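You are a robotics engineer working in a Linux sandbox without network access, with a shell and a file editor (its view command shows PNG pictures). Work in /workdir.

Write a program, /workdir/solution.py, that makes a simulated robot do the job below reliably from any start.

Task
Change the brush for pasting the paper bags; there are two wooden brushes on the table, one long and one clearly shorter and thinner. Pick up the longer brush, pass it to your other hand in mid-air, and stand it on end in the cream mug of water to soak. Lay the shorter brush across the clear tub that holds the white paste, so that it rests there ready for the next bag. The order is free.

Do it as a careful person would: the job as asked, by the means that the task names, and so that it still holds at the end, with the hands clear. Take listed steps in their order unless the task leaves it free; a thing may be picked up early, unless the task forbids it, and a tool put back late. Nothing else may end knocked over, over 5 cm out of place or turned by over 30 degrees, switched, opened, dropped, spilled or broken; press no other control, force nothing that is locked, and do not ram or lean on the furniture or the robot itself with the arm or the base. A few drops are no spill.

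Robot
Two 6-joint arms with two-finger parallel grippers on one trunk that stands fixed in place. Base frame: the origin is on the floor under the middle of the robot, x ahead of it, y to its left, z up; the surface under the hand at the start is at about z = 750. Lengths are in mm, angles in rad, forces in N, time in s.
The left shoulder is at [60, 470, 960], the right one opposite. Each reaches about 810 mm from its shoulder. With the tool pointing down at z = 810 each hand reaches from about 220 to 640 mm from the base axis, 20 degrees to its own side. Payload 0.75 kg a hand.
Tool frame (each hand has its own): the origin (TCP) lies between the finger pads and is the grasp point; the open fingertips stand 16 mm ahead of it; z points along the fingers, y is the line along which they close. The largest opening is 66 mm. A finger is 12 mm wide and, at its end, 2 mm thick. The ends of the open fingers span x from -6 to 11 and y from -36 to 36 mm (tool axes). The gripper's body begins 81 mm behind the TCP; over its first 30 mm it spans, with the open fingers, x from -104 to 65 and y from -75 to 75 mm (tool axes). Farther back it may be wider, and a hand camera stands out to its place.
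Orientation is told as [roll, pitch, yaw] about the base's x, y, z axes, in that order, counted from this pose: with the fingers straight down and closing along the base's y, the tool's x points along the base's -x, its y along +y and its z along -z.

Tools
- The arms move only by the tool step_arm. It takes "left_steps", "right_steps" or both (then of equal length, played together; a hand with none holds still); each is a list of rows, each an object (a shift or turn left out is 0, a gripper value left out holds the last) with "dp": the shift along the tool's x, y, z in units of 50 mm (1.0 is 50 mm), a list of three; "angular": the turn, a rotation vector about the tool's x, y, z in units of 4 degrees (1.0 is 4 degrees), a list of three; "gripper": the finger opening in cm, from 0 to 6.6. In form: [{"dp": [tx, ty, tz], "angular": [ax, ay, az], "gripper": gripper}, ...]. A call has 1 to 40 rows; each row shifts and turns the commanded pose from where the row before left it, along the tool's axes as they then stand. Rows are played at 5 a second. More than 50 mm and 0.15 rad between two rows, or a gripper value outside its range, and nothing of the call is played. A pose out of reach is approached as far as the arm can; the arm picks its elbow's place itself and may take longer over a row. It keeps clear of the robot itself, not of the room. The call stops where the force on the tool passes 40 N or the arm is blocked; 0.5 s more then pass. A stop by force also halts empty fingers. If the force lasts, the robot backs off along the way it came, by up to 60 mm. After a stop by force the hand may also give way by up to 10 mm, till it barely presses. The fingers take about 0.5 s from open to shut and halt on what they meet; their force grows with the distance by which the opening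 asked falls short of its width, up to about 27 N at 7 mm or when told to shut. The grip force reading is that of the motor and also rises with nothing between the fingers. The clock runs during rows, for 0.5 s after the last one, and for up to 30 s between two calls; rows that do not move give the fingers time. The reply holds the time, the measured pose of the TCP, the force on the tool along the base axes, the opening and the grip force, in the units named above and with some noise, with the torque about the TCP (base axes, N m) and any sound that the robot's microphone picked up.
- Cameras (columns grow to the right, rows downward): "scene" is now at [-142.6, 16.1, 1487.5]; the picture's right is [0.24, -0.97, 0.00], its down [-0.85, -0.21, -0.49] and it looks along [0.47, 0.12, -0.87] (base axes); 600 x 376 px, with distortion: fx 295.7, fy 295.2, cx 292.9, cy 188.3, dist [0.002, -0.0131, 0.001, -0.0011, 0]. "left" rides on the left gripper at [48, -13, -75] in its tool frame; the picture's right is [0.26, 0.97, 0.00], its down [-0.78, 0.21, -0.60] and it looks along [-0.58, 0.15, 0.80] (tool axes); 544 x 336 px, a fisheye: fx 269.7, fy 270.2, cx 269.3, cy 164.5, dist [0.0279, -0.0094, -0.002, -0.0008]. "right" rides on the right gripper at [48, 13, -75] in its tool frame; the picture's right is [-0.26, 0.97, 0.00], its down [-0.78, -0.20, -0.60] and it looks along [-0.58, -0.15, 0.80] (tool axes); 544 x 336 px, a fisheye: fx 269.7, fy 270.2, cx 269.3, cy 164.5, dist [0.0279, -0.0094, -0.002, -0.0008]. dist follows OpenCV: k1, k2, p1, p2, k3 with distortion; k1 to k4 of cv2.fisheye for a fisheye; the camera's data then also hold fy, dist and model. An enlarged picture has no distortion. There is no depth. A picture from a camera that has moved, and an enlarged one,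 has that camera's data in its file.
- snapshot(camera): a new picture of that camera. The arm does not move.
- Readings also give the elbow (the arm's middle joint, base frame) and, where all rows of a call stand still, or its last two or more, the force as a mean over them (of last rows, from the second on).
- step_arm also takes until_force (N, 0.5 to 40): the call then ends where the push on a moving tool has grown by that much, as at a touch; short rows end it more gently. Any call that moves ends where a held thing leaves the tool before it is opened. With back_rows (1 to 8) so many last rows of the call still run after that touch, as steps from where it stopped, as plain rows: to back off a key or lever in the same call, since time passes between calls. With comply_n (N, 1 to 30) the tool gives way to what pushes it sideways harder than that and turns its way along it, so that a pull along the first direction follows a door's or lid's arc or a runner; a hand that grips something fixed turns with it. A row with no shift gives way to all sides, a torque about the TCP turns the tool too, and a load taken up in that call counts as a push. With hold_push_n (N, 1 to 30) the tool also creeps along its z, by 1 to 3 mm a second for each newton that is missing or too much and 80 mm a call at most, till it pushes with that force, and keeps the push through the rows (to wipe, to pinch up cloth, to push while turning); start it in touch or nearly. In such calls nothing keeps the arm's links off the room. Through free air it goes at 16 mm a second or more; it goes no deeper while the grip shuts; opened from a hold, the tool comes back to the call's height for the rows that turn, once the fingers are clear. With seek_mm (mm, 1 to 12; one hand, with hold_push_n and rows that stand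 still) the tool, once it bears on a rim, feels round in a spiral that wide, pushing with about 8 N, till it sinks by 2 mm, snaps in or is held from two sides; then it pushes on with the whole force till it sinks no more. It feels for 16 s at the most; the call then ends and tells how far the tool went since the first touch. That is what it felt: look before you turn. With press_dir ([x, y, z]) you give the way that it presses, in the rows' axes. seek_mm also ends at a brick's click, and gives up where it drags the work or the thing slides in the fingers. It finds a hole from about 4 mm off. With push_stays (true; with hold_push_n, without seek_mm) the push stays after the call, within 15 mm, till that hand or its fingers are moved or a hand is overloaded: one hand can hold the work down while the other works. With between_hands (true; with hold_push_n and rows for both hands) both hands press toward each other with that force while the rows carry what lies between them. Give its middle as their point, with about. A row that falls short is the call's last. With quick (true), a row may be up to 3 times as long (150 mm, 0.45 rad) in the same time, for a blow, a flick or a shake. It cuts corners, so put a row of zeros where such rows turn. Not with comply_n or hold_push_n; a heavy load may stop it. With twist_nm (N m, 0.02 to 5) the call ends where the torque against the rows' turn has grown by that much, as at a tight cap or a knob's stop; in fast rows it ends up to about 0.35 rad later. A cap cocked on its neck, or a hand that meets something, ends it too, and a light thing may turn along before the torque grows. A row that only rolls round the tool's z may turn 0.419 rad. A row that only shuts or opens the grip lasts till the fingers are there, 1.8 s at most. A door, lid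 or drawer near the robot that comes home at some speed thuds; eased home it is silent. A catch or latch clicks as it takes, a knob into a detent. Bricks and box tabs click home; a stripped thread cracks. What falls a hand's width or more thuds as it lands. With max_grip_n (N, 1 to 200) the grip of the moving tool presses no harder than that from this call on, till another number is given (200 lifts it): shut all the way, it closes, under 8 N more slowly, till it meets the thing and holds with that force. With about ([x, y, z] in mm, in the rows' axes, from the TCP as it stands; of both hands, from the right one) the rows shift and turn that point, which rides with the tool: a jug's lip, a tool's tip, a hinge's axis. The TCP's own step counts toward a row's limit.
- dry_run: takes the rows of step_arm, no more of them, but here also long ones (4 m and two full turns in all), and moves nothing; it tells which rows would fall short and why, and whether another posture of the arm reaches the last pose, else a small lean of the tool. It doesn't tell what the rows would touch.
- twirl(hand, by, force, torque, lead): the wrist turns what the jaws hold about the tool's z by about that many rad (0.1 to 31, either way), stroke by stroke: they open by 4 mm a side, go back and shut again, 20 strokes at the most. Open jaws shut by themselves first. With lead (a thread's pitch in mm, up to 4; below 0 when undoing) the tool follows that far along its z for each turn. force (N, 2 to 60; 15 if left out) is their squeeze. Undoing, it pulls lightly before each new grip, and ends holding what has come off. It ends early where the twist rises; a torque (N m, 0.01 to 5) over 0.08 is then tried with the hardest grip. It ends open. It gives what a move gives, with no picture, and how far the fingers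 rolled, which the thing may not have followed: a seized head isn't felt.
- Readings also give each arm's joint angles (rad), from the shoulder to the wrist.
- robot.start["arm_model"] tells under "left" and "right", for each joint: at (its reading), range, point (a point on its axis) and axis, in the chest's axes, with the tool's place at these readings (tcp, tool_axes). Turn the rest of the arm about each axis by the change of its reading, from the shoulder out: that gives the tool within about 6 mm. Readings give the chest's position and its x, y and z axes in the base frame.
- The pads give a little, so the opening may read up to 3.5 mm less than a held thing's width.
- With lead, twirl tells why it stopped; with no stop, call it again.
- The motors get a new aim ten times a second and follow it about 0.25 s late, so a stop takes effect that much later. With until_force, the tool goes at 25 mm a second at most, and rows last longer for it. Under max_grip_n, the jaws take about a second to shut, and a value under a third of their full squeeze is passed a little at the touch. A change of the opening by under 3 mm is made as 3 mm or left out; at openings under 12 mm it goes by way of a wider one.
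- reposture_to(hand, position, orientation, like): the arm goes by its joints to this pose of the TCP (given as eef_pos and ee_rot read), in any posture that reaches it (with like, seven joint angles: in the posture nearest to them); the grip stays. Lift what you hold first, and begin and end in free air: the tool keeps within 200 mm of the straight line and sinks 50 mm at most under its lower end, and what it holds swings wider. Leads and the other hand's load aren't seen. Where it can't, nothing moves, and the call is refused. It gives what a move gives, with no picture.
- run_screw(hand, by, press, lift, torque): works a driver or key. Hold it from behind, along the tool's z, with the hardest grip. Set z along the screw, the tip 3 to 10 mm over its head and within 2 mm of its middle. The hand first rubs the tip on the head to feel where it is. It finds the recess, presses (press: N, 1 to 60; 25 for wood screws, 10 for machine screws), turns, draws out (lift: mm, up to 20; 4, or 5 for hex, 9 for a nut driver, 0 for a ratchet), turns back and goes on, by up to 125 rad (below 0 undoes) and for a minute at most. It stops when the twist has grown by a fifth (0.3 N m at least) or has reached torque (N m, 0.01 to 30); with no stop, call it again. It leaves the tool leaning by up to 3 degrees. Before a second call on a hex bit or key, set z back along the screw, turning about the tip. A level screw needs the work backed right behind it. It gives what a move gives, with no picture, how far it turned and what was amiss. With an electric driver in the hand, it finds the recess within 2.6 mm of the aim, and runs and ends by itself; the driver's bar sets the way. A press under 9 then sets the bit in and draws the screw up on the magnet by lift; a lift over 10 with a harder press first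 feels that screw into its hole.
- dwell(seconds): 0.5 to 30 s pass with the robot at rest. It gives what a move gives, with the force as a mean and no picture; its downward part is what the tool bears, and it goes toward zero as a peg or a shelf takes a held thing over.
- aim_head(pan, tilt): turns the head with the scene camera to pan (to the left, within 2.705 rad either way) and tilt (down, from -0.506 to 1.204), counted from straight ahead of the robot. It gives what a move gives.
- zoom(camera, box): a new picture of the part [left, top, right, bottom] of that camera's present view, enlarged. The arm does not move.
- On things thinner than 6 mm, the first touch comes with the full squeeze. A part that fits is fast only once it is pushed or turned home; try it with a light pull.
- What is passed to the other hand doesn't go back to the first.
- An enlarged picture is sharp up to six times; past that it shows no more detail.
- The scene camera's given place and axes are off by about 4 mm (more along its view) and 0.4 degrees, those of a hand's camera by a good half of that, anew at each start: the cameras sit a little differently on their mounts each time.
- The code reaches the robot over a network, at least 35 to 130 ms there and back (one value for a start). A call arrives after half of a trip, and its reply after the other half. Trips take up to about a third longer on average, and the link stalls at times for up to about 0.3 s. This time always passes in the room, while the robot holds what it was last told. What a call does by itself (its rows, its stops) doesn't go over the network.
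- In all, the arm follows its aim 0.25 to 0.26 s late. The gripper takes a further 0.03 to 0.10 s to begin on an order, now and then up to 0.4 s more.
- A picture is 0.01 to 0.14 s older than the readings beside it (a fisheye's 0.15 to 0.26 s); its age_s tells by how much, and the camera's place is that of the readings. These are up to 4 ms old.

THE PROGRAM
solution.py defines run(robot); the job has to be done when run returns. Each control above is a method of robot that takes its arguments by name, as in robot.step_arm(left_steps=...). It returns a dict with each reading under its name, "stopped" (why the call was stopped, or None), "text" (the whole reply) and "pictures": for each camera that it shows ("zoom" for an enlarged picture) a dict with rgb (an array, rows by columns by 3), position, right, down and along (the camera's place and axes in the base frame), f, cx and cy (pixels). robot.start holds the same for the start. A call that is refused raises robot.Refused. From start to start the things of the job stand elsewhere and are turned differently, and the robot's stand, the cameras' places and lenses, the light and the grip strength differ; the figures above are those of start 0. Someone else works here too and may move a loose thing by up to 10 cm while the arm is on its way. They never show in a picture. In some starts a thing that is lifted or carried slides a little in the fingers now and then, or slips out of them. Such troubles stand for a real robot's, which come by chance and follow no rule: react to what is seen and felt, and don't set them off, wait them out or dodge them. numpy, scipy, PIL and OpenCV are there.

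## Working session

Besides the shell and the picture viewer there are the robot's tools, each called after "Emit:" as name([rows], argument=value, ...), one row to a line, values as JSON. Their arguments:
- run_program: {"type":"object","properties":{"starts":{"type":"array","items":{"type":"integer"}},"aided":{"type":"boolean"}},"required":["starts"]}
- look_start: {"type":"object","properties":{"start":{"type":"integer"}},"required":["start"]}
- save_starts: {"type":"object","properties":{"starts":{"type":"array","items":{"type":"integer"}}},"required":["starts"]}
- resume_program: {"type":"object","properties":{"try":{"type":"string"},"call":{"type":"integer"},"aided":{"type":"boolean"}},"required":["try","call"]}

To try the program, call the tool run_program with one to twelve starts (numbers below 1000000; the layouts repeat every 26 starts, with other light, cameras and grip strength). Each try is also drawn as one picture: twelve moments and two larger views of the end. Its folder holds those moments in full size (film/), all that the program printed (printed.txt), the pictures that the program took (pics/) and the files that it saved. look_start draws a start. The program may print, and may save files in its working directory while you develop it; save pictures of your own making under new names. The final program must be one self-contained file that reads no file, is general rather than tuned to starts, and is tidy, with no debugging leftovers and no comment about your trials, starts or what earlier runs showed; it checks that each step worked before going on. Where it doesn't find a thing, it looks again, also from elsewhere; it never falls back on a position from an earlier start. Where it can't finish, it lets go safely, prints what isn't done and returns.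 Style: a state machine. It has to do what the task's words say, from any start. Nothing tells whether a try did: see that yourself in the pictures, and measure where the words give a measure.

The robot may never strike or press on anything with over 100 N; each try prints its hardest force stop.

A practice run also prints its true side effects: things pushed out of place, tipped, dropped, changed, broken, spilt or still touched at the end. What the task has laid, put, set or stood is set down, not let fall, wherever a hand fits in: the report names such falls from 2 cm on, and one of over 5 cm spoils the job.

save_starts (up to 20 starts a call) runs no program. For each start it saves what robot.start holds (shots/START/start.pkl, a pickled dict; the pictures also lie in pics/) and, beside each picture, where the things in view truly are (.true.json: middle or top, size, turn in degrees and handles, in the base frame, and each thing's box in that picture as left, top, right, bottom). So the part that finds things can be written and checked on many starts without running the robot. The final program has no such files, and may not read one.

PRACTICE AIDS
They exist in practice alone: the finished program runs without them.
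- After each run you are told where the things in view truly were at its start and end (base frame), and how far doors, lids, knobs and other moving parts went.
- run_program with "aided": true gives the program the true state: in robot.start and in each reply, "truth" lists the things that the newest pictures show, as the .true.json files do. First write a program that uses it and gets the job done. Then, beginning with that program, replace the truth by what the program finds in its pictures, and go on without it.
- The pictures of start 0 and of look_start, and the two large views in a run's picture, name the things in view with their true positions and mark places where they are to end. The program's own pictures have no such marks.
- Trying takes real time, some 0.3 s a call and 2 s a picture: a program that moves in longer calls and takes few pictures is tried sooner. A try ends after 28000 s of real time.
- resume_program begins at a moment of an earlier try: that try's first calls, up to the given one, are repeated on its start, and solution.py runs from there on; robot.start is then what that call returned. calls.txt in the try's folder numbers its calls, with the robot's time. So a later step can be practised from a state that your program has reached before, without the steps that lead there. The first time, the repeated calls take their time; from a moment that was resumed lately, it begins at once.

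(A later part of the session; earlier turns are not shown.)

```bash
cd /workdir && cat src/e_job.py src/x_dbg.py
```

```text
# ---------------------------------------------------------------- the job

HEAD_AIMS = ((0.0, 0.95), (0.5, 0.95), (-0.5, 0.95), (0.0, 0.7))
PARK = {hand: pose_of(TOOL_DOWN, SHOULDER[hand] + [280, 0, 120]) for hand in HANDS}
MOST_TRIES = 8


def around(spot, reach, heights):
    return np.array([[*(spot[:2] + reach * way[:2]), z] for way in ROUND[::3] for z in heights])


def brush_ends(kind, brush):
    return along(brush, np.array([-15, kind.length + 15]))


def motion_onto(brush, target, s):
    """The least motion that lays a brush along the target, with their points at s together."""
    rotation = Rotation.align_vectors([axis_of(target)], [axis_of(brush)])[0].as_matrix()
    return shift(along(target, s)) @ pose_of(rotation, np.zeros(3)) @ shift(-along(brush, s))


class Job:
    """The state machine. A state is a method that returns the next state, or raises Trouble."""

    def __init__(self, robot):
        self.robot, self.rig, self.eyes = robot, Rig(robot), Eyes(robot)
        self.mug = self.tub = self.standing = None
        self.handle_ways = ROUND
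        self.lying = {}  # by kind: the pose of a brush as last seen lying
        self.taker = None  # the hand that the long brush has been passed to
        self.way_out = None  # a hand that is close to things, and a pose in free air for it
        self.wanted = self.taken_from = None
        self.given_up = set()
        self.tries = Counter()

    def run(self):
        state = self.survey
        while state:
            self.tries[state] += 1
            dbg_state(self, state)  #DBG
            try:
                state = state()
            except Trouble as trouble:
                print(f"{state.__name__}: {trouble}")
                dbg("  TROUBLE", trouble)  #DBG
                state = None if state == self.give_up else self.recover
            if state and state != self.give_up and self.tries[state] >= 3 * MOST_TRIES:
                state = self.give_up
        self.report()

    def report(self):
        undone = [text for text, done in (
            ("the long brush has not been passed to the other hand", self.taker is not None),
            ("the long brush is not seen standing in the mug", self.standing is not None),
            ("the narrow brush is not seen lying across the tub", self.narrow_is_laid())) if not done]
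        print("Not done: " + "; ".join(undone) if undone else "Done.")

    # ------------------------------------------------------------ what is known

    def narrow_is_laid(self):
        return NARROW in self.lying and lies_across(self.tub, self.lying[NARROW])

    def obstacles(self, but=None):
        if self.mug is None or self.tub is None:
            return FIXTURES + [lambda points: points[..., 2] - MUG_RIM]
        brushes = list(self.lying.items()) + [(LONG, self.standing)] * (self.standing is not None)
        return (FIXTURES + [mug_body(self.mug, self.handle_ways), tub_body(self.tub)]
                + [rod(kind, brush) for kind, brush in brushes if kind is not but])

    def plan_long(self):
        """The pick of the long brush, and how the hand that ends up with it can stand it in the mug."""
        obstacles, pairs = self.obstacles(but=LONG), []
        for hand in [self.taker] if self.taker else HANDS:
            options = pick_options(hand, LONG, self.lying[LONG], self.tub, obstacles, 115 if self.taker else 45)
            pairs.append(best_pair(hand, options, lambda grip: plan_stand(
                self.taker or OTHER[hand], grip if self.taker else receiving_grip(grip),
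                self.mug, obstacles, self.eyes.eye)))
        return min(pairs, key=total_cost)

    def plan_narrow(self):
        """The pick of the narrow brush, and how that hand can lay it across the tub."""
        obstacles = self.obstacles(but=NARROW)
        return min([best_pair(hand, pick_options(hand, NARROW, self.lying[NARROW], self.tub, obstacles, NARROW.balance),
                              lambda grip: plan_lay(hand, grip, self.tub, obstacles)) for hand in HANDS],
                   key=total_cost)

    def room_for_narrow(self):
        """Balls that fill the way of the arm that is to move the narrow brush."""
        plans = self.plan_narrow() if NARROW in self.lying else None
        if not np.isfinite(total_cost(plans)):
            return np.array([[*place(self.tub) + 100 * Z, 100]])
        hand = plans[0].hand
        poses = np.array([raised(plan.pose, height) for plan in plans for height in (0, 90)])
        return arm_balls(hand, solve_joints(hand, poses), tool_balls(WIDE_OPEN)).reshape(-1, 4)

    def see_held(self, hand, view):
        """The pose of the brush in a hand as a picture of the scene camera shows it, or None."""
        kind, grip = self.rig.held[hand]
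        brush = measure_brush(view, kind, self.rig.pose(hand) @ grip, held_at(grip), np.array([20, 5, 5]), 8 * DEG)
        dbg_true(kind, brush)  #DBG
        return brush

    def held_ends(self, hand):
        kind, grip = self.rig.held[hand]
        return brush_ends(kind, self.rig.pose(hand) @ grip)

    # ------------------------------------------------------------ shared moves

    def travel(self, hand, goal):
        rig, other = self.rig, OTHER[hand]
        obstacles = self.obstacles() + [heap(arm_balls(other, rig.joints(other), rig.tool(other)))]
        route = plan_route(hand, rig.pose(hand), goal, rig.tool(hand), obstacles)
        if route is None:
            raise Trouble(f"the {hand} arm finds no free way")
        rig.follow(hand, route, 28.0 if hand in rig.held else 38.0)

    def park(self, hand):
        if gap(self.rig.pose(hand), PARK[hand]) > 60:
            self.travel(hand, PARK[hand])

    def withdraw(self):
        if self.way_out:
            (hand, pose), self.way_out = self.way_out, None
            self.rig.move(hand, pose, 12.0)

    def close_in(self, hand, kind, pose, grip, in_air):
        """Steer the open fingers round a brush by the hand's own camera, and shut them."""
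        rig, s = self.rig, held_at(grip)
        on_table = along(pose @ grip, s)[2] < TABLE + 15
        first = pose
        for standoff, tolerance in ((HOVER, (15, 8, 15)), (28, (10, 4, 10)), (0, (14, 7, 4 if on_table else 7))):
            for _ in range(3 if standoff else 2):
                if standoff == 0 and on_table:
                    rig.move(hand, raised(pose, -6), 10.0)
                else:
                    rig.settle(hand, backed_off(pose, standoff), min(tolerance) * 0.7)
                self.way_out = hand, backed_off(pose, HOVER + 15)
                seen = measure_brush(self.eyes.from_hand(hand), kind, pose @ grip, s, 15.0, 6 * DEG)
                if seen is None:
                    raise Trouble(f"the {hand} hand's camera does not find the {kind.name}")
                seen = inverse(pose) @ seen
                offset = along(seen, s) - along(grip, s)
                if in_air:
                    offset -= dot(offset, axis_of(seen)) * axis_of(seen)
                pose = pose @ shift(offset) @ turn(Z, np.arctan(axis_of(seen)[1] / axis_of(seen)[0]))
                if gap(pose, first) > 50:
                    raise Trouble(f"the {kind.name} is no longer where it was")
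                error = place(inverse(rig.pose(hand)) @ backed_off(pose, standoff))
                dbg(f"  standoff {standoff} error {error} moved {place(pose) - place(first)}")  #DBG
                if np.all(np.abs(error) < tolerance):
                    break
            if abs(error[1]) > 11:
                raise Trouble(f"the {hand} hand cannot be lined up with the {kind.name}")
        rig.grasp(hand, kind, shift(error * [1, 0, 1]) @ grip)

    def pick(self, kind, plans):
        if not np.isfinite(total_cost(plans)):
            raise Trouble(f"no hand can take the {kind.name} as it lies")
        rig, hand, brush = self.rig, plans[0].hand, self.lying[kind]
        dbg(f"  plan {hand} cost {plans[0].cost:.1f}+{plans[1].cost:.1f} s {held_at(plans[0].grip):.0f} z {axis_of(plans[0].pose, 2)}")  #DBG
        self.park(OTHER[hand])
        rig.set_opening(hand, PICK_OPENING)
        self.travel(hand, backed_off(plans[0].pose, HOVER + 20))
        self.close_in(hand, kind, plans[0].pose, plans[0].grip, in_air=False)
        self.taken_from = self.lying.pop(kind)
        lifted = raised(rig.pose(hand), 22)
        under_plate = PLATE_FRONT + 25 - brush_ends(kind, brush)[:, 0].min()
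        if under_plate > 0:
            rig.settle(hand, lifted, 8.0)
            lifted = shift(under_plate * X) @ lifted
        rig.follow(hand, [rig.pose(hand), lifted, raised(lifted, 75)], 12.0)
        self.way_out = None

    # ------------------------------------------------------------ states

    def survey(self):
        """With the arms out of the way, find the things, and choose what to do next."""
        for hand in sorted(HANDS, key=lambda hand: -self.rig.pose(hand)[2, 3]):
            self.park(hand)
        for pan, tilt in HEAD_AIMS:
            self.robot.aim_head(pan=pan, tilt=tilt)
            view = self.eyes.overview()
            middle, reach = view.at_height(view.axes[2], TABLE) + 90 * heading(np.array(pan)), (320, 520)
            mug, tub = find_mug(view, middle, reach), find_tub(view, middle, reach)
            if mug is not None and tub is not None:
                break
        else:
            raise Trouble("the mug and the tub are not both to be seen")
        self.mug, self.tub, self.handle_ways = mug, tub, handle_ways(view, mug)
        in_hand = [kind for kind, _ in self.rig.held.values()]
        self.standing = find_standing(view, mug) if LONG not in in_hand else None
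        self.lying = {kind: brush for kind, brush in find_lying(view, middle, reach, tub, self.standing).items()
                      if kind not in in_hand}
        dbg_world(self)  #DBG
        return self.choose

    def choose(self):
        for hand, (kind, _) in self.rig.held.items():
            state = self.lay_narrow if kind is NARROW else self.stand_long if self.taker else self.pass_long
            return state if self.tries[state] < MOST_TRIES else self.give_up
        for kind, done, state in ((LONG, self.standing is not None, self.pick_long),
                                  (NARROW, self.narrow_is_laid(), self.pick_narrow)):
            if not done and kind not in self.given_up and self.tries[state] < MOST_TRIES:
                self.wanted = kind
                return state if kind in self.lying else self.search
        return None

    def search(self):
        """Look for a brush with the hands' cameras, first where the robot's plate hides the table."""
        rig, centre = self.rig, (self.mug + place(self.tub)) / 2
        for x, aside in ((225, 0), (225, -220), (225, 220), (430, -170), (430, 170), (600, 0)):
            spot = np.array([x, centre[1] + aside, TABLE])
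            plan = min([plan_look(hand, spot, self.obstacles()) for hand in HANDS], key=lambda plan: plan.cost)
            if not np.isfinite(plan.cost):
                continue
            self.park(OTHER[plan.hand])
            rig.set_opening(plan.hand, WIDE_OPEN)
            self.travel(plan.hand, plan.pose)
            found = find_lying(self.eyes.from_hand(plan.hand), spot, (200, 260), self.tub, self.standing)
            if self.wanted in found:
                self.lying[self.wanted] = found[self.wanted]
                dbg_world(self)  #DBG
                return self.choose
        self.tries[self.wanted] += 1
        if self.tries[self.wanted] == 2:
            self.given_up.add(self.wanted)
        raise Trouble(f"the {self.wanted.name} is not found")

    def pick_long(self):
        self.pick(LONG, self.plan_long())
        return self.choose

    def pass_long(self):
        rig, (giver,) = self.rig, self.rig.held
        taker, grip = OTHER[giver], rig.held[giver][1]
        self.park(taker)
        for _ in range(3):
            offer, take = plan_meeting(giver, grip, rig.joints(giver), (place(self.tub) + self.mug) / 2,
                                       self.obstacles())
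            dbg(f"  plan cost {offer.cost:.1f} s {held_at(grip):.0f}")  #DBG
            if not np.isfinite(offer.cost):
                raise Trouble("the hands find no place to meet")
            self.travel(giver, offer.pose)
            rig.settle(giver, offer.pose, 6.0)
            brush = self.see_held(giver, self.eyes.close_up(self.held_ends(giver)))
            if brush is None:
                brush = rig.pose(giver) @ grip
                break
            grip = grip_of(rig.pose(giver), brush)
            rig.held[giver] = LONG, grip
            if dot(axis_of(brush), axis_of(offer.pose @ offer.grip)) > np.cos(12 * DEG):
                break
        taken = receiving_grip(grip)
        pose = motion_onto(offer.pose @ offer.grip, brush, 0) @ take.pose @ take.grip @ inverse(taken)
        rig.set_opening(taker, WIDE_OPEN)
        self.travel(taker, backed_off(pose, HOVER + 30))
        self.close_in(taker, LONG, pose, taken, in_air=True)
        self.taker, self.way_out = taker, (giver, backed_off(rig.pose(giver), 90))
        rig.release(giver, 48)
        self.withdraw()
        self.park(giver)
        return self.choose

    def see_mug(self, hand):
        """Find the mug anew, and return the pose of the brush that is held over it."""
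        view = self.eyes.close_up(self.held_ends(hand), around(self.mug, 90, (TABLE, MUG_RIM)))
        mug, brush = find_mug(view, self.mug, 110), self.see_held(hand, view)
        if mug is None or brush is None:
            raise Trouble("the mug and the brush over it are not both to be seen")
        if np.linalg.norm(mug - self.mug) > 25:
            self.mug, self.handle_ways = mug, ROUND
            raise Trouble("the mug is no longer where it was")
        self.mug = mug
        return brush

    def stand_long(self):
        rig, hand = self.rig, self.taker
        grip = rig.held[hand][1]
        plan = plan_stand(hand, grip, self.mug, self.obstacles(), self.eyes.eye, rig.joints(hand),
                          self.room_for_narrow())
        dbg(f"  plan cost {plan.cost:.1f} s {held_at(grip):.0f}")  #DBG
        if not np.isfinite(plan.cost):
            raise Trouble("the mug is out of reach")
        self.travel(hand, over_mug(plan.pose @ grip, self.mug, 85) @ inverse(grip))
        for look in range(6):
            brush = self.see_mug(hand)
            lean = np.clip(np.arccos(-axis_of(brush)[2]), LEAN - 3 * DEG, LEAN + 2 * DEG)
            leaning = in_mug(self.mug, -unit(axis_of(brush) * [1, 1, 0]), lean)
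            error = along(brush, LONG.length) - self.mug
            dbg(f"  tip over mug {error} lean {np.degrees(np.arccos(-axis_of(brush)[2])):.0f}")  #DBG
            if np.linalg.norm(error[:2]) < 7 and error[2] < 35:
                break
            height = 20 if np.linalg.norm(error[:2]) < 45 else 45
            rig.settle(hand, motion_onto(brush, over_mug(leaning, self.mug, height), LONG.length) @ rig.pose(hand))
        else:
            raise Trouble("the bristles cannot be brought over the mug")
        start = rig.pose(hand)
        self.way_out = hand, raised(start, 40)
        entry, end = [motion_onto(brush, target, LONG.length) @ start
                      for target in (over_mug(leaning, self.mug, -8), leaning)]
        rig.follow(hand, [start, entry, end], 10.0)
        rig.settle(hand, end, 4.0, tries=1)
        tip = along(self.see_mug(hand), LONG.length)
        dbg(f"  tip in mug {tip - self.mug}")  #DBG
        if np.linalg.norm((tip - self.mug)[:2]) > MUG_RADIUS + 8 or tip[2] > MUG_FLOOR + 35:
            raise Trouble("the bristles have not gone into the mug")
        if tip[2] > MUG_FLOOR + 8:
            rig.move(hand, raised(rig.pose(hand), MUG_FLOOR - tip[2]), 8.0)
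        self.way_out = hand, backed_off(rig.pose(hand), 85)
        self.standing = in_mug(self.mug, -unit(axis_of(leaning) * [1, 1, 0]), RESTING_LEAN)
        rig.release(hand, WIDE_OPEN)
        self.withdraw()
        return self.survey

    def pick_narrow(self):
        self.pick(NARROW, self.plan_narrow())
        return self.choose

    def see_tub(self, hand):
        """Find the tub anew, and return the pose of the brush that is held over it."""
        view = self.eyes.close_up(self.held_ends(hand), around(place(self.tub), 150, (TUB_RIM,)))
        tub, brush = find_tub(view, place(self.tub), 100), self.see_held(hand, view)
        if tub is None:
            raise Trouble("the tub is not to be seen")
        moved, self.tub = gap(tub, self.tub), tub
        if moved > 20:
            raise Trouble("the tub is no longer where it was")
        return self.rig.pose(hand) @ self.rig.held[hand][1] if brush is None else brush

    def lay_narrow(self):
        rig, (hand,) = self.rig, self.rig.held
        grip = rig.held[hand][1]
        plan = plan_lay(hand, grip, self.tub, self.obstacles())
        dbg(f"  plan cost {plan.cost:.1f} s {held_at(grip):.0f}")  #DBG
        if not np.isfinite(plan.cost):
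            raise Trouble("the tub is out of reach")
        self.travel(hand, raised(plan.pose, HOVER + 15))
        rig.settle(hand, raised(plan.pose, HOVER), 6.0)
        pose = motion_onto(self.see_tub(hand), plan.pose @ grip, NARROW.balance) @ rig.pose(hand)
        dbg(f"  lay change {place(pose) - place(plan.pose)} {np.degrees(twist(plan.pose, pose))}")  #DBG
        self.way_out = hand, raised(pose, 75)
        rig.settle(hand, raised(pose, 18))
        rig.move(hand, raised(pose, -6), 5.0)
        dbg(f"  lay error {place(rig.pose(hand)) - place(pose)}")  #DBG
        if not lies_across(self.tub, self.see_tub(hand)):
            raise Trouble("the narrow brush is not down across the tub")
        rig.release(hand, RELEASE_OPENING)
        self.withdraw()
        return self.survey

    def recover(self):
        """Get clear of things, keeping hold of what is still held, and look again."""
        rig = self.rig
        if self.way_out and self.way_out[0] not in rig.held and rig.opening(self.way_out[0]) < RELEASE_OPENING:
            rig.set_opening(self.way_out[0], PICK_OPENING)
        self.withdraw()
        return self.survey

    def give_up(self):
        """Put a held brush back where it was taken from, and park the arms."""
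        rig = self.rig
        self.withdraw()
        for hand, (_, grip) in list(rig.held.items()):
            plan = plan_put_back(hand, grip, self.taken_from, self.obstacles())
            if np.isfinite(plan.cost):
                self.travel(hand, raised(plan.pose, HOVER))
            down = rig.pose(hand)[2, :3] * -10 / 50
            rig.play(hand, [{"dp": list(down)}] * 40, until_force=15)
            rig.release(hand, PICK_OPENING)
            rig.move(hand, backed_off(rig.pose(hand), 80))
        for hand in HANDS:
            self.park(hand)
        return None


def run(robot):
    Job(robot).run()


import pickle as _pk, builtins as _bi, time as _time
np.set_printoptions(precision=1, suppress=True, linewidth=200)
_LOG, DBG, _T, _N = [], {}, {}, {'state': '', 'job': None}
_OUT, _PK = open('dbg.txt', 'w'), open('log.pkl', 'wb')
def dbg(*a):
    _bi.print(*a, file=_OUT, flush=True)
def dbg_move(rig, hand, rows):
    r = rig.reading
    dbg(f"      t{r['time']:.0f} {hand[0]} n{len(rows)} p{place(rig.pose(hand))} q{np.round(np.degrees(rig.joints(hand))).astype(int)} F{np.round(r[hand+'_ft_force']).astype(int)} w{r[hand+'_width']} g{r[hand+'_grasp_force']}", r['stopped'] or '', *[f'{k}: {v}' for k, v in r.items() if 'sound' in k or 'hear' in k])
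    if r['stopped']: dbg('   TEXT', r['text'][:300].replace('\n', ' | '))
def dbg_pic(cam, reply):
    truth = [t for t in reply.get('truth', []) if 'yaw' in t]
    for t in truth: _T[t['name']] = t
    j = _N['job']
    _LOG.append(dict(tag=_N['state'], cam=cam, truth=truth, held={h: (k.name, g) for h, (k, g) in j.rig.held.items()}, reading={k: v for k, v in j.rig.reading.items() if k not in ('pictures', 'truth', 'text', 'arm_model')}, **({} if cam == 'zoom' else {'hand': cam})))
    _pk.dump(_LOG[-1], _PK); _PK.flush()
    dbg(f"    pic#{len(_LOG)-1} {cam}")
def dbg_state(job, state):
    _N['state'], _N['job'] = state.__name__, job
    if state.__name__ != 'choose': dbg('STATE', state.__name__, f"t{job.rig.reading['time']:.0f} cpu{_time.process_time():.0f}")
def dbg_brush(b, kind):
    if b is None: return 'None'
    u = axis_of(b)
    return f"mid{along(b, kind.length/2)} yaw{np.degrees(np.arctan2(u[1],u[0])):.1f} el{np.degrees(np.arcsin(u[2])):.1f}"
def _true(name, kind=None):
    t = _T.get(name)
    if not t: return ''
    el = f" el{np.degrees(np.arcsin(np.clip((t['foot_top_z'][1]-t['foot_top_z'][0]-9)/kind.length,0,1))):.0f}" if kind else ''
    return f"TRUE {t['centre']} yaw{t['yaw']}{el} foot{t['foot_top_z'][0]}"
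def dbg_true(kind, b):
    dbg('  held', dbg_brush(b, kind), _true('paste brush' if kind is LONG else 'narrow brush', kind))
def dbg_world(j):
    dbg('  mug', j.mug, len(j.handle_ways), _true('mug')); dbg('  tub', place(j.tub), round(np.degrees(np.arctan2(j.tub[1,0], j.tub[0,0]))), _true('paste tub'))
    dbg('  long', dbg_brush(j.lying.get(LONG, j.standing), LONG), _true('paste brush', LONG)); dbg('  narrow', dbg_brush(j.lying.get(NARROW), NARROW), _true('narrow brush', NARROW))
def dbg_guess(*a):
    _pk.dump(('guess', len(_LOG) - 1, a), _PK); _PK.flush()
```

Emit:
run_program(starts=[0,19,24], aided=true)

```text
start 0: the program ran to its end; ended at 135 s after 82 calls; force stops 0; side effects: none; picture: runs/010_start0/film.png
truly, at the start (base frame, mm): paste brush middle [414.0, 63.0, 811.0], turned 64.0 degrees; mug middle [391.0, -166.0, 797.0], turned -89.0 degrees; narrow brush middle [264.0, -57.0, 755.0], turned -118.0 degrees; paste tub middle [429.0, 63.0, 778.0], turned -81.0 degrees; starch paste middle [424.0, 77.0, 769.0]; half-made paper bag middle [368.0, 358.0, 754.0]; bone folder middle [442.0, -289.0, 753.0], turned -18.0 degrees; card mat middle [375.0, 362.0, 750.0], its own corners [[238.0, 591.0, 750.0], [226.0, 138.0, 750.0], [509.0, 151.0, 750.0], [525.0, 568.0, 750.0]], 100% lying open; cardboard former middle [453.0, 359.0, 753.0], turned -90.0 degrees; paper sheet under the former middle [366.0, 392.0, 751.0], its own corners [[213.0, 618.0, 750.0], [224.0, 149.0, 751.0], [519.0, 189.0, 751.0], [508.0, 610.0, 750.0]], 100% lying open
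truly, at the end (base frame, mm): paste brush middle [444.0, -114.0, 900.0], turned -140.0 degrees; mug middle [391.0, -166.0, 797.0], turned -89.0 degrees; narrow brush middle [420.0, 58.0, 810.0], turned 10.0 degrees; paste tub middle [429.0, 63.0, 778.0], turned -81.0 degrees; paper sheet under the former middle [366.0, 392.0, 751.0], its own corners [[213.0, 618.0, 750.0], [224.0, 149.0, 751.0], [519.0, 189.0, 751.0], [508.0, 610.0, 750.0]], 100% lying open; half-made paper bag middle [368.0, 358.0, 754.0]; card mat middle [375.0, 362.0, 750.0], its own corners [[238.0, 591.0, 750.0], [226.0, 138.0, 750.0], [509.0, 151.0, 750.0], [525.0, 568.0, 750.0]], 100% lying open; cardboard former middle [453.0, 359.0, 753.0], turned -90.0 degrees; bone folder middle [442.0, -289.0, 753.0], turned -18.0 degrees; paper bag middle [475.0, 711.0, 752.0]; paper bag middle [500.0, 750.0, 782.0]; paper bag middle [478.0, 758.0, 775.0]; paper bag middle [479.0, 753.0, 771.0]; paper bag middle [492.0, 755.0, 778.0]; paper bag middle [478.0, 750.0, 768.0]; paper bag middle [473.0, 749.0, 764.0]
Done.

start 19: the program ran to its end; ended at 137 s after 84 calls; force stops 0; side effects: none; picture: runs/010_start19/film.png
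truly, at the start (base frame, mm): paste brush middle [364.0, 163.0, 811.0], turned 64.0 degrees; mug middle [379.0, -80.0, 797.0], turned -177.0 degrees; narrow brush middle [216.0, -20.0, 755.0], turned -78.0 degrees; paste tub middle [379.0, 164.0, 778.0], turned -81.0 degrees; starch paste middle [374.0, 177.0, 769.0]; bone folder middle [392.0, -189.0, 753.0], turned -18.0 degrees; cardboard former middle [403.0, 459.0, 753.0], turned -90.0 degrees; half-made paper bag middle [318.0, 458.0, 754.0]; card mat middle [325.0, 462.0, 750.0], its own corners [[188.0, 691.0, 750.0], [176.0, 238.0, 750.0], [459.0, 251.0, 750.0], [475.0, 668.0, 750.0]], 100% lying open; paper sheet under the former middle [316.0, 492.0, 751.0], its own corners [[163.0, 718.0, 750.0], [174.0, 249.0, 751.0], [469.0, 289.0, 751.0], [458.0, 710.0, 750.0]], 100% lying open; small paper sheet middle [681.0, 273.0, 751.0], its own corners [[605.0, 342.0, 751.0], [598.0, 212.0, 751.0], [758.0, 203.0, 751.0], [765.0, 333.0, 751.0]], 100% lying open; small paper sheet middle [683.0, 274.0, 751.0], its own corners [[603.0, 339.0, 751.0], [604.0, 209.0, 751.0], [764.0, 210.0, 751.0], [763.0, 340.0, 751.0]], 100% lying open; small paper sheet middle [685.0, 277.0, 751.0], its own corners [[604.0, 340.0, 751.0], [606.0, 210.0, 751.0], [766.0, 213.0, 751.0], [764.0, 343.0, 751.0]], 100% lying open; small paper sheet middle [688.0, 269.0, 750.0], its own corners [[610.0, 337.0, 750.0], [606.0, 207.0, 750.0], [765.0, 202.0, 750.0], [770.0, 332.0, 750.0]], 100% lying open; small paper sheet middle [689.0, 276.0, 750.0], its own corners [[606.0, 337.0, 750.0], [612.0, 207.0, 750.0], [772.0, 215.0, 750.0], [765.0, 345.0, 750.0]], 100% lying open; spare blank middle [631.0, -34.0, 751.0], its own corners [[501.0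, 178.0, 751.0], [496.0, -242.0, 751.0], [761.0, -245.0, 751.0], [766.0, 175.0, 751.0]], 100% lying open
truly, at the end (base frame, mm): paste brush middle [373.0, -130.0, 898.0], turned 65.0 degrees; mug middle [381.0, -72.0, 797.0], turned -180.0 degrees; narrow brush middle [374.0, 162.0, 810.0], turned 8.0 degrees; paste tub middle [379.0, 164.0, 778.0], turned -81.0 degrees; half-made paper bag middle [318.0, 458.0, 754.0]; card mat middle [325.0, 462.0, 750.0], its own corners [[188.0, 691.0, 750.0], [176.0, 238.0, 750.0], [459.0, 251.0, 750.0], [475.0, 668.0, 750.0]], 100% lying open; paper sheet under the former middle [316.0, 492.0, 751.0], its own corners [[163.0, 718.0, 750.0], [174.0, 249.0, 751.0], [469.0, 289.0, 751.0], [458.0, 710.0, 750.0]], 100% lying open; cardboard former middle [403.0, 459.0, 753.0], turned -90.0 degrees; starch paste middle [377.0, 173.0, 770.0]; bone folder middle [392.0, -189.0, 753.0], turned -18.0 degrees
Done.

start 24: the program ran to its end; ended at 141 s after 80 calls; force stops 0; side effects: none; picture: runs/010_start24/film.png
truly, at the start (base frame, mm): paste brush middle [614.0, 163.0, 811.0], turned 64.0 degrees; mug middle [639.0, -74.0, 797.0], turned 169.0 degrees; narrow brush middle [463.0, -25.0, 755.0], turned 58.0 degrees; paste tub middle [629.0, 163.0, 778.0], turned -81.0 degrees; bone folder middle [642.0, -189.0, 753.0], turned -18.0 degrees
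truly, at the end (base frame, mm): paste brush middle [614.0, -125.0, 898.0], turned 50.0 degrees; mug middle [639.0, -74.0, 797.0], turned 169.0 degrees; narrow brush middle [634.0, 166.0, 810.0], turned -172.0 degrees; paste tub middle [629.0, 164.0, 778.0], turned -81.0 degrees; paper sheet under the former middle [566.0, 492.0, 751.0], its own corners [[413.0, 718.0, 750.0], [424.0, 249.0, 751.0], [719.0, 289.0, 751.0], [708.0, 710.0, 750.0]], 100% lying open; half-made paper bag middle [568.0, 458.0, 754.0]; card mat middle [575.0, 462.0, 750.0], its own corners [[438.0, 691.0, 750.0], [426.0, 238.0, 750.0], [709.0, 251.0, 750.0], [725.0, 668.0, 750.0]], 100% lying open
Done.
```

View /workdir/runs/010_start0/film.png

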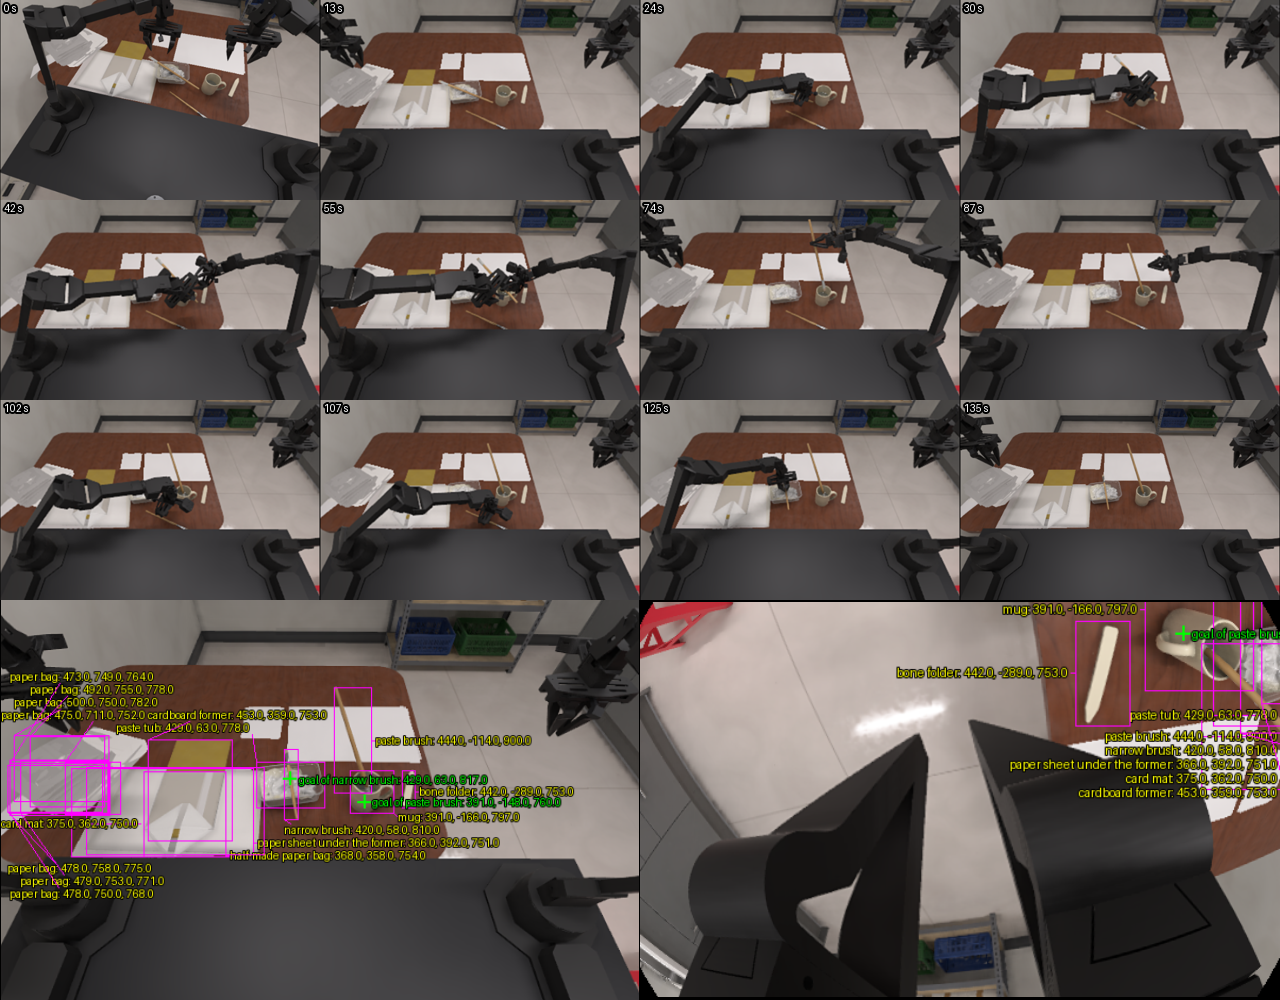

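```bash
cd /workdir && cut -c1-170 runs/010_start0/dbg.txt
```

```text
STATE survey t0 cpu1
      t3 r n12 p[ 342.9 -469.4 1075.6] q[  0 -14 102   1  93   0] F[13  2  7] w66.0 g0.0 
      t6 l n14 p[ 342.1  470.5 1075.7] q[  1 -14 102  -1  92   1] F[14  0  4] w66.0 g0.0 
    pic#0 zoom
    pic#1 zoom
    pic#2 zoom
    pic#3 zoom
    mug share 0.87 ring 1.00
    tub score 0.86 paste 0.62 18907
    standing score 0.05 towards 189 veer 0 lean 38
    handle 0 long brush n97 whole[1 1] tufts[0.4 0.5] misfit 46.2 bias -0.23 mid[391.1   9.5 811. ] yaw-116.3 el0.0
    handle 0 long brush n97 whole[1 1] tufts[0.5 0.4] misfit 21.3 bias -0.29 mid[418.1  64.2 811. ] yaw63.7 el0.0
    handle 1 narrow brush n58 whole[1 1] tufts[0. 1.] misfit 1.8 bias -0.19 mid[267.8 -51.  755. ] yaw-118.0 el0.0
    handle 1 narrow brush n58 whole[1 1] tufts[1. 0.] misfit 44.9 bias -0.20 mid[297.4   4.6 755. ] yaw62.0 el0.0
  mug [ 393.8 -147.   845. ] 6 TRUE [391.0, -166.0, 797.0] yaw-89.0 foot750.0
  tub [432.8  62.  806. ] 99 TRUE [429.0, 63.0, 778.0] yaw-81.0 foot750.0
  long mid[418.1  64.2 811. ] yaw63.7 el0.0 TRUE [414.0, 63.0, 811.0] yaw64.0 el1 foot805.0
  narrow mid[267.8 -51.  755. ] yaw-118.0 el0.0 TRUE [264.0, -57.0, 755.0] yaw-118.0 el1 foot749.0
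STATE pick_long t6 cpu3
  plan left cost 1.3+0.0 s 45 z [ 0.2 -0.1 -1. ]
      t12 l n2 p[ 340.9  470.8 1075.6] q[  1 -14 103  -1  93   1] F[12  0  6] w37.9 g0.1 
      t17 l n19 p[345.  -32.7 887.3] q[ -64   41   61   12   66 -131] F[-9 17  0] w37.9 g0.2 
      t18 l n5 p[346.2 -42.1 869.2] q[ -64   44   61   11   63 -132] F[-7 16  1] w37.9 g0.1 
    pic#4 left
    measure n94 whole[0 1] misfit 6.1 bias 0.25 d [-6.1  0.2 -4.7] a [0.8 1.9]
  standoff 65.0 error [ 4.5 -0.8 -3.9] moved [-3.7 -5.   4.5]
      t20 l n6 p[351.6 -52.  836.3] q[ -64   49   57   11   61 -131] F[-8 15  3] w37.9 g0.0 
    pic#5 left
    measure n95 whole[0 1] misfit 10.8 bias -0.01 d [-5.9 -1.9 -0.2] a [0. 1.]
  standoff 28 error [ 3.9  0.9 -1.3] moved [-8.1 -9.4  4.2]
      t22 l n5 p[355.3 -59.  811.5] q[ -64   53   55   11   60 -131] F[-11  22   3] w37.9 g0.1 
    pic#6 left
    measure n79 whole[0 0] misfit 18.7 bias 0.00 d [-4.  -1.7  3.1] a [ 0.2 -0.2]
  standoff 0 error [3.2 2.  4.2] moved [-10.5 -12.6   0.7]
      t24 l n2 p[356.1 -58.8 811.1] q[ -64   53   55   11   60 -131] F[-10  22   3] w6.8 g26.8 
      t26 l n12 p[355.8 -56.8 879.5] q[ -64   51   45   10   74 -128] F[-1  0 -9] w6.8 g26.8 
STATE pass_long t26 cpu4
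  plan cost 2.8 s 48
      t30 l n11 p[ 261.9 -152.6  971.3] q[ -76   35   66   20   36 -118] F[  5 -23   0] w6.8 g27.0 
      t31 l n4 p[ 258.2 -153.9  971.3] q[ -76   35   66   19   36 -117] F[-2  8 -7] w6.8 g26.9 
      t32 l n4 p[ 258.8 -156.3  976.6] q[ -76   35   66   19   36 -117] F[-4 17 -2] w6.8 g27.1 
      t34 l n4 p[ 258.6 -156.9  970.9] q[ -76   36   65   19   36 -117] F[-2  6  4] w6.8 g26.6 
      t35 l n4 p[ 259.3 -156.5  964.7] q[ -76   36   65   19   36 -117] F[-1  2  4] w6.8 g27.2 
    pic#7 zoom
    measure n36 whole[1 1] misfit 142.4 bias -1.24 d [21.   0.8  0.6] a [-1.3  2.4]
  held None TRUE [381.0, -85.0, 960.0] yaw30.0 el4 foot945.0
      t36 r n2 p[ 341.1 -470.2 1077.2] q[ -1 -14 102   1  93   0] F[4 0 0] w66.0 g0.1 
      t40 r n16 p[ 364.3 -198.5  969.5] q[ 14  31 104  77 101 -47] F[2 0 5] w66.0 g0.1 
      t42 r n6 p[ 349.1 -171.   966.7] q[ 18  31 106  81  98 -48] F[3 0 4] w66.0 g0.0 
    pic#8 right
    measure n78 whole[0 1] misfit 19.5 bias -0.61 d [14.   2.3 -6.5] a [3.  1.9]
  standoff 65.0 error [ 0.3 -3.1 -6.9] moved [ 3.6 -6.  -1.6]
      t44 r n6 p[ 334.3 -145.5  962.1] q[ 22  31 108  84  96 -46] F[4 0 3] w66.0 g0.1 
    pic#9 right
    measure n75 whole[0 1] misfit 19.2 bias -0.74 d [16.4  0.6 -0.4] a [0.4 2.5]
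  standoff 28 error [ 0.3  1.  -0.5] moved [ 4.2 -7.  -2.1]
      t46 r n5 p[ 320.3 -122.6  957.8] q[ 26  31 109  87  93 -45] F[10  1 -3] w66.0 g0.0 
      t47 r n4 p[ 319.5 -121.8  958. ] q[ 26  31 109  87  93 -45] F[ 6  3 -5] w66.0 g0.1 
      t48 r n4 p[ 319.7 -121.8  959.3] q[ 26  31 109  87  93 -45] F[ 3  0 -8] w66.0 g0.0 
    pic#10 right
    measure n76 whole[0 0] misfit 39.1 bias -0.80 d [20.1  1.2  1. ] a [0.4 2.1]
  standoff 0 error [-0.2  2.7 -0.1] moved [ 4.  -6.8 -3.1]
      t50 r n2 p[ 320.1 -121.6  960.4] q[ 26  31 109  87  93 -45] F[ 1 -1 -1] w6.1 g27.0 
      t52 l n8 p[ 260.3 -155.4  961. ] q[ -76   37   65   19   37 -117] F[-4 21 -3] w47.5 g0.1 
      t55 l n11 p[ 230.2 -105.3 1008.5] q[ -78   23   78   20   38 -119] F[  5 -20   0] w47.5 g0.1 
      t60 l n21 p[ 344.   476.6 1074.9] q[  3 -14 102  -2  93   3] F[14  0  4] w47.5 g0.0 
STATE stand_long t60 cpu5
  plan cost 2.8 s 118
      t67 r n28 p[ 475.3  -89.3 1137.6] q[ 24  22  75  79  69 111] F[-17  -7  -5] w6.0 g27.1 
    pic#11 zoom
    mug share 0.94 ring 0.98
    measure n83 whole[1 1] misfit 8.4 bias -0.06 d [18.5 -0.9  4.7] a [-3.8 -2.4]
  held mid[ 452.4 -110.1 1073.6] yaw-139.8 el-65.2 TRUE [447.0, -111.0, 1069.0] yaw-143.0 el62 foot915.0
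  tip over mug [ 4.1 -9.2 73.7] lean 25
      t69 r n7 p[ 477.4  -81.2 1087.7] q[ 24  24  80  82  66 103] F[2 0 5] w6.0 g27.3 
      t71 r n4 p[ 472.1  -78.6 1076.4] q[ 25  24  82  83  66 102] F[5 0 2] w6.0 g26.8 
      t72 r n4 p[ 470.5  -78.5 1077.4] q[ 25  24  82  82  66 102] F[-10  -3  -4] w6.0 g26.7 
      t74 r n4 p[ 471.3  -78.6 1079.1] q[ 25  24  82  82  66 102] F[ 0  0 -4] w6.0 g27.2 
    pic#12 zoom
    mug share 0.88 ring 0.94
    measure n83 whole[0 1] misfit 6.7 bias -0.04 d [11.   0.1  5.1] a [ 1.7 -2.4]
  held mid[ 444.9  -97.6 1024.4] yaw-146.8 el-59.9 TRUE [442.0, -102.0, 1011.0] yaw-143.0 el61 foot858.0
  tip over mug [-20.4   2.6  31.8] lean 30
      t75 r n5 p[ 488.6  -82.  1081.6] q[ 24  27  78  82  67 102] F[-18  -6  -2] w6.0 g27.3 
      t77 r n4 p[ 493.2  -82.  1066.3] q[ 24  28  77  82  67 102] F[-18  -7  -1] w6.0 g27.5 
    pic#13 zoom
    mug share 0.89 ring 0.91
    measure n83 whole[0 1] misfit 6.7 bias -0.06 d [11.2  0.1  5.2] a [ 1.7 -2.4]
  held mid[ 466.8 -100.9 1011.3] yaw-146.8 el-60.0 TRUE [464.0, -105.0, 998.0] yaw-143.0 el61 foot845.0
  tip over mug [ 0.8 -2.5 18.7] lean 30
      t80 r n15 p[475.6 -90.  972.2] q[23 33 90 90 66 83] F[4 3 9] w6.1 g26.9 
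      t82 r n4 p[474.1 -92.3 967.2] q[23 33 92 92 66 81] F[13  8 12] w6.5 g27.6 
    pic#14 zoom
    mug share 0.84 ring 0.93
    measure n84 whole[1 1] misfit 4.7 bias 0.15 d [17.7  0.2  3. ] a [-1.3 -6.3]
  held mid[ 447.5 -116.5  906.5] yaw-139.7 el-60.9 TRUE [442.0, -119.0, 903.0] yaw-142.0 el58 foot754.0
  tip in mug [-10.6 -24.1 -87.5]
      t84 r n11 p[474.  -92.3 967.9] q[23 33 92 92 66 82] F[1 1 0] w16.1 g0.1 
      t87 r n11 p[ 474.  -178.2  950.6] q[13 31 99 87 75 77] F[16  5 -8] w16.1 g0.0 
STATE survey t87 cpu7
      t91 r n21 p[ 337.7 -471.8 1082.8] q[ -1 -16 102   1  93  -1] F[11  2  1] w16.1 g0.0 
    pic#15 zoom
    pic#16 zoom
    pic#17 zoom
    pic#18 zoom
    mug share 0.85 ring 0.94
    tub score 0.92 paste 0.91 18794
    standing score 1.00 towards 33 veer 0 lean 34
    handle 1 narrow brush n58 whole[1 1] tufts[0. 1.] misfit 1.7 bias -0.19 mid[267.8 -51.  755. ] yaw-118.0 el0.0
    handle 1 narrow brush n58 whole[1 1] tufts[1. 0.] misfit 46.1 bias -0.20 mid[297.4   4.6 755. ] yaw62.0 el0.0
  mug [ 394.8 -147.   845. ] 3 TRUE [391.0, -166.0, 797.0] yaw-89.0 foot750.0
  tub [432.8  62.  806. ] 99 TRUE [429.0, 63.0, 778.0] yaw-81.0 foot750.0
  long mid[ 448.4 -112.2  898.4] yaw-147.0 el-56.0 TRUE [444.0, -114.0, 900.0] yaw-140.0 el56 foot754.0
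  narrow mid[267.8 -51.  755. ] yaw-118.0 el0.0 TRUE [264.0, -57.0, 755.0] yaw-118.0 el1 foot749.0
STATE pick_narrow t91 cpu10
  plan left cost 1.2+0.4 s 135 z [ 0.1 -0.  -1. ]
      t97 l n2 p[ 341.   477.  1076.2] q[  3 -14 102  -2  93   3] F[9 0 6] w37.6 g0.0 
      t102 l n21 p[256.8 -52.5 847.7] q[-71  47  57   4  74  46] F[-6 19  2] w37.6 g0.1 
      t103 l n5 p[256.5 -59.6 830.7] q[-71  49  56   3  72  47] F[-8 21  2] w37.6 g0.0 
    pic#19 left
    measure n33 whole[0 1] misfit 2.9 bias -0.09 d [ 2.7 -2.9  2.3] a [0.5 0.2]
  standoff 65.0 error [-0.8  3.5  2.2] moved [ 1.4 -3.8 -2.1]
      t105 l n6 p[261.9 -64.8 793.8] q[-70  53  56   3  68  47] F[-9 22  3] w37.6 g0.0 
    pic#20 left
    measure n32 whole[0 1] misfit 6.4 bias -0.03 d [ 0.9  1.8 -0.2] a [-0.2  2. ]
  standoff 28 error [ 0.3 -2.9  1.7] moved [-0.6 -3.8 -2. ]
      t107 l n7 p[263.6 -67.3 761.9] q[-70  57  56   3  64  47] F[ 2 -4  7] w37.6 g0.1 
    pic#21 left
    measure n32 whole[0 1] misfit 40.6 bias -0.08 d [3.3 1.4 1.6] a [-0.3  3.2]
  standoff 0 error [-1.6 -4.8 -0.7] moved [-3.3 -6.1 -3.7]
      t109 l n2 p[262.7 -67.  761.5] q[-70  57  56   3  64  47] F[-3  6  6] w8.4 g27.0 
      t112 l n12 p[260.6 -60.5 830.1] q[-70  52  52   3  76  48] F[-1  2 -8] w8.4 g27.3 
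STATE lay_narrow t112 cpu11
  plan cost 0.4 s 133
      t119 l n31 p[431.7  60.  924.3] q[-46  36  62  -6  73 -53] F[ 3 -3  5] w8.2 g27.3 
      t120 l n6 p[432.3  64.4 886.5] q[-46  39  64  -4  70 -54] F[ 3 -3  6] w8.2 g27.2 
    pic#22 zoom
    tub score 0.85 paste 0.72 3607
    measure n51 whole[1 0] misfit 16.8 bias 0.36 d [10.6 -6.2 -1.4] a [-0.6  3.8]
  held mid[432.8  69.5 877.5] yaw9.1 el-3.7 TRUE [430.0, 67.0, 878.0] yaw9.0 el4 foot865.0
  lay change [-10.1  -8.   -1.3] [ 0.  -3.8  0.6]
      t123 l n7 p[421.5  54.  837.9] q[-49  41  70  -1  61 -57] F[0 1 5] w8.2 g27.0 
      t125 l n8 p[421.6  54.  816.2] q[-49  43  72  -1  56 -57] F[ 6 -6 12] w8.2 g27.7 
  lay error [ 0.8 -1.1 -3.3]
    pic#23 zoom
    tub score 0.72 paste 0.39 3243
    measure n44 whole[1 0] misfit 23.6 bias 0.20 d [13.6 -6.2 -1.2] a [-0.6  2.7]
  held mid[425.6  59.6 807.2] yaw9.2 el1.4 TRUE [420.0, 57.0, 808.0] yaw9.0 el2 foot800.0
      t127 l n5 p[420.3  54.5 813. ] q[-49  43  72  -1  56 -57] F[ 1 -2  5] w24.3 g0.0 
      t130 l n10 p[415.5  58.3 867.5] q[-49  39  67  -1  67 -57] F[-1  0 -9] w24.3 g0.0 
STATE survey t130 cpu12
      t134 l n17 p[ 343.9  475.3 1080.9] q[  3 -15 102  -3  92   3] F[13 -1  4] w24.3 g0.0 
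    pic#24 zoom
    pic#25 zoom
    pic#26 zoom
    pic#27 zoom
    mug share 0.85 ring 0.96
    tub score 0.82 paste 0.72 18756
    standing score 1.00 towards 33 veer 0 lean 34
    handle 1 narrow brush n65 whole[1 1] tufts[0. 1.] misfit 6.4 bias 0.23 mid[422.8  61.3 811. ] yaw9.6 el0.0
  mug [ 394.8 -147.   845. ] 3 TRUE [391.0, -166.0, 797.0] yaw-89.0 foot750.0
  tub [432.8  65.  806. ] 96 TRUE [429.0, 63.0, 778.0] yaw-81.0 foot750.0
  long mid[ 448.4 -112.2  898.4] yaw-147.0 el-56.0 TRUE [444.0, -114.0, 900.0] yaw-140.0 el56 foot754.0
  narrow mid[422.8  61.3 811. ] yaw9.6 el0.0 TRUE [420.0, 58.0, 810.0] yaw10.0 el2 foot802.0
```

```bash
cd /workdir && ls runs/010_start0; sed -n 44,52p runs/010_start0/calls.txt | cut -c1-600; grep -n "STATE\|TROUBLE" runs/010_start19/dbg.txt runs/010_start24/dbg.txt; grep -A3 "tip in mug" runs/010_start19/dbg.txt runs/010_start24/dbg.txt | cut -c1-200
```

```text
calls.txt
dbg.txt
film
film.png
log.pkl
pics
printed.txt
solution.py
44 73.6 s zoom
45 75.3 s step_arm
46 76.7 s step_arm
47 76.8 s zoom
48 80.5 s step_arm
49 81.9 s step_arm
50 81.9 s zoom
51 83.9 s step_arm
52 86.7 s step_arm
runs/010_start19/dbg.txt:1:STATE survey t0 cpu1
runs/010_start19/dbg.txt:17:STATE pick_long t6 cpu2
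runs/010_start19/dbg.txt:35:STATE pass_long t25 cpu4
runs/010_start19/dbg.txt:69:STATE stand_long t56 cpu5
runs/010_start19/dbg.txt:94:STATE survey t76 cpu5
runs/010_start19/dbg.txt:107:STATE search t80 cpu7
runs/010_start19/dbg.txt:117:STATE pick_narrow t88 cpu7
runs/010_start19/dbg.txt:138:STATE lay_narrow t112 cpu8
runs/010_start19/dbg.txt:156:STATE survey t133 cpu11
runs/010_start24/dbg.txt:1:STATE survey t0 cpu1
runs/010_start24/dbg.txt:19:STATE pick_long t6 cpu5
runs/010_start24/dbg.txt:45:STATE pass_long t30 cpu6
runs/010_start24/dbg.txt:70:STATE stand_long t57 cpu7
runs/010_start24/dbg.txt:93:STATE survey t78 cpu9
runs/010_start24/dbg.txt:108:STATE pick_narrow t85 cpu15
runs/010_start24/dbg.txt:130:STATE lay_narrow t108 cpu16
runs/010_start24/dbg.txt:151:STATE survey t134 cpu17
runs/010_start19/dbg.txt:  tip in mug [ 13.7  22.  -78.2]
runs/010_start19/dbg.txt-      t70 r n5 p[ 346.8 -138.3  915.7] q[ 22  43 106  92 100   7] F[-10  -9  19] w6.7 g32.8 
runs/010_start19/dbg.txt-      t73 r n11 p[ 343.1 -136.5  903.4] q[ 23  44 106  91  99   7] F[-4 -4  6] w63.5 g0.0 
runs/010_start19/dbg.txt-      t76 r n11 p[ 383.4 -210.8  902.1] q[ 11  46 101  82 106   8] F[-11   0   8] w63.5 g0.2 
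--
runs/010_start24/dbg.txt:  tip in mug [ 27.    9.7 -91.9]
runs/010_start24/dbg.txt-      t75 r n11 p[ 592.2 -133.9  981.7] q[ 18  54  74 127  82  30] F[-3  0  0] w63.6 g0.0 
runs/010_start24/dbg.txt-      t78 r n11 p[ 575.5 -205.2  943. ] q[ 10  54  83 122  92  26] F[9 2 0] w63.6 g0.1 
runs/010_start24/dbg.txt-STATE survey t78 cpu9
```

```bash
cd /workdir && cat > solution.py <<'EOF'
def run(robot):
    r = robot.step_arm(right_steps=[{"gripper": g} for g in (1.6,1.6,2.4,3.2,4.0,4.8,5.6,6.4,6.6,6.6)] + [{}])
    print(r["stopped"], r["text"][:900])
    r = robot.step_arm(right_steps=[{"gripper": 6.6}, {}])
    print(r["stopped"], r["text"][:600])
EOF
```

```text
(no output)
```

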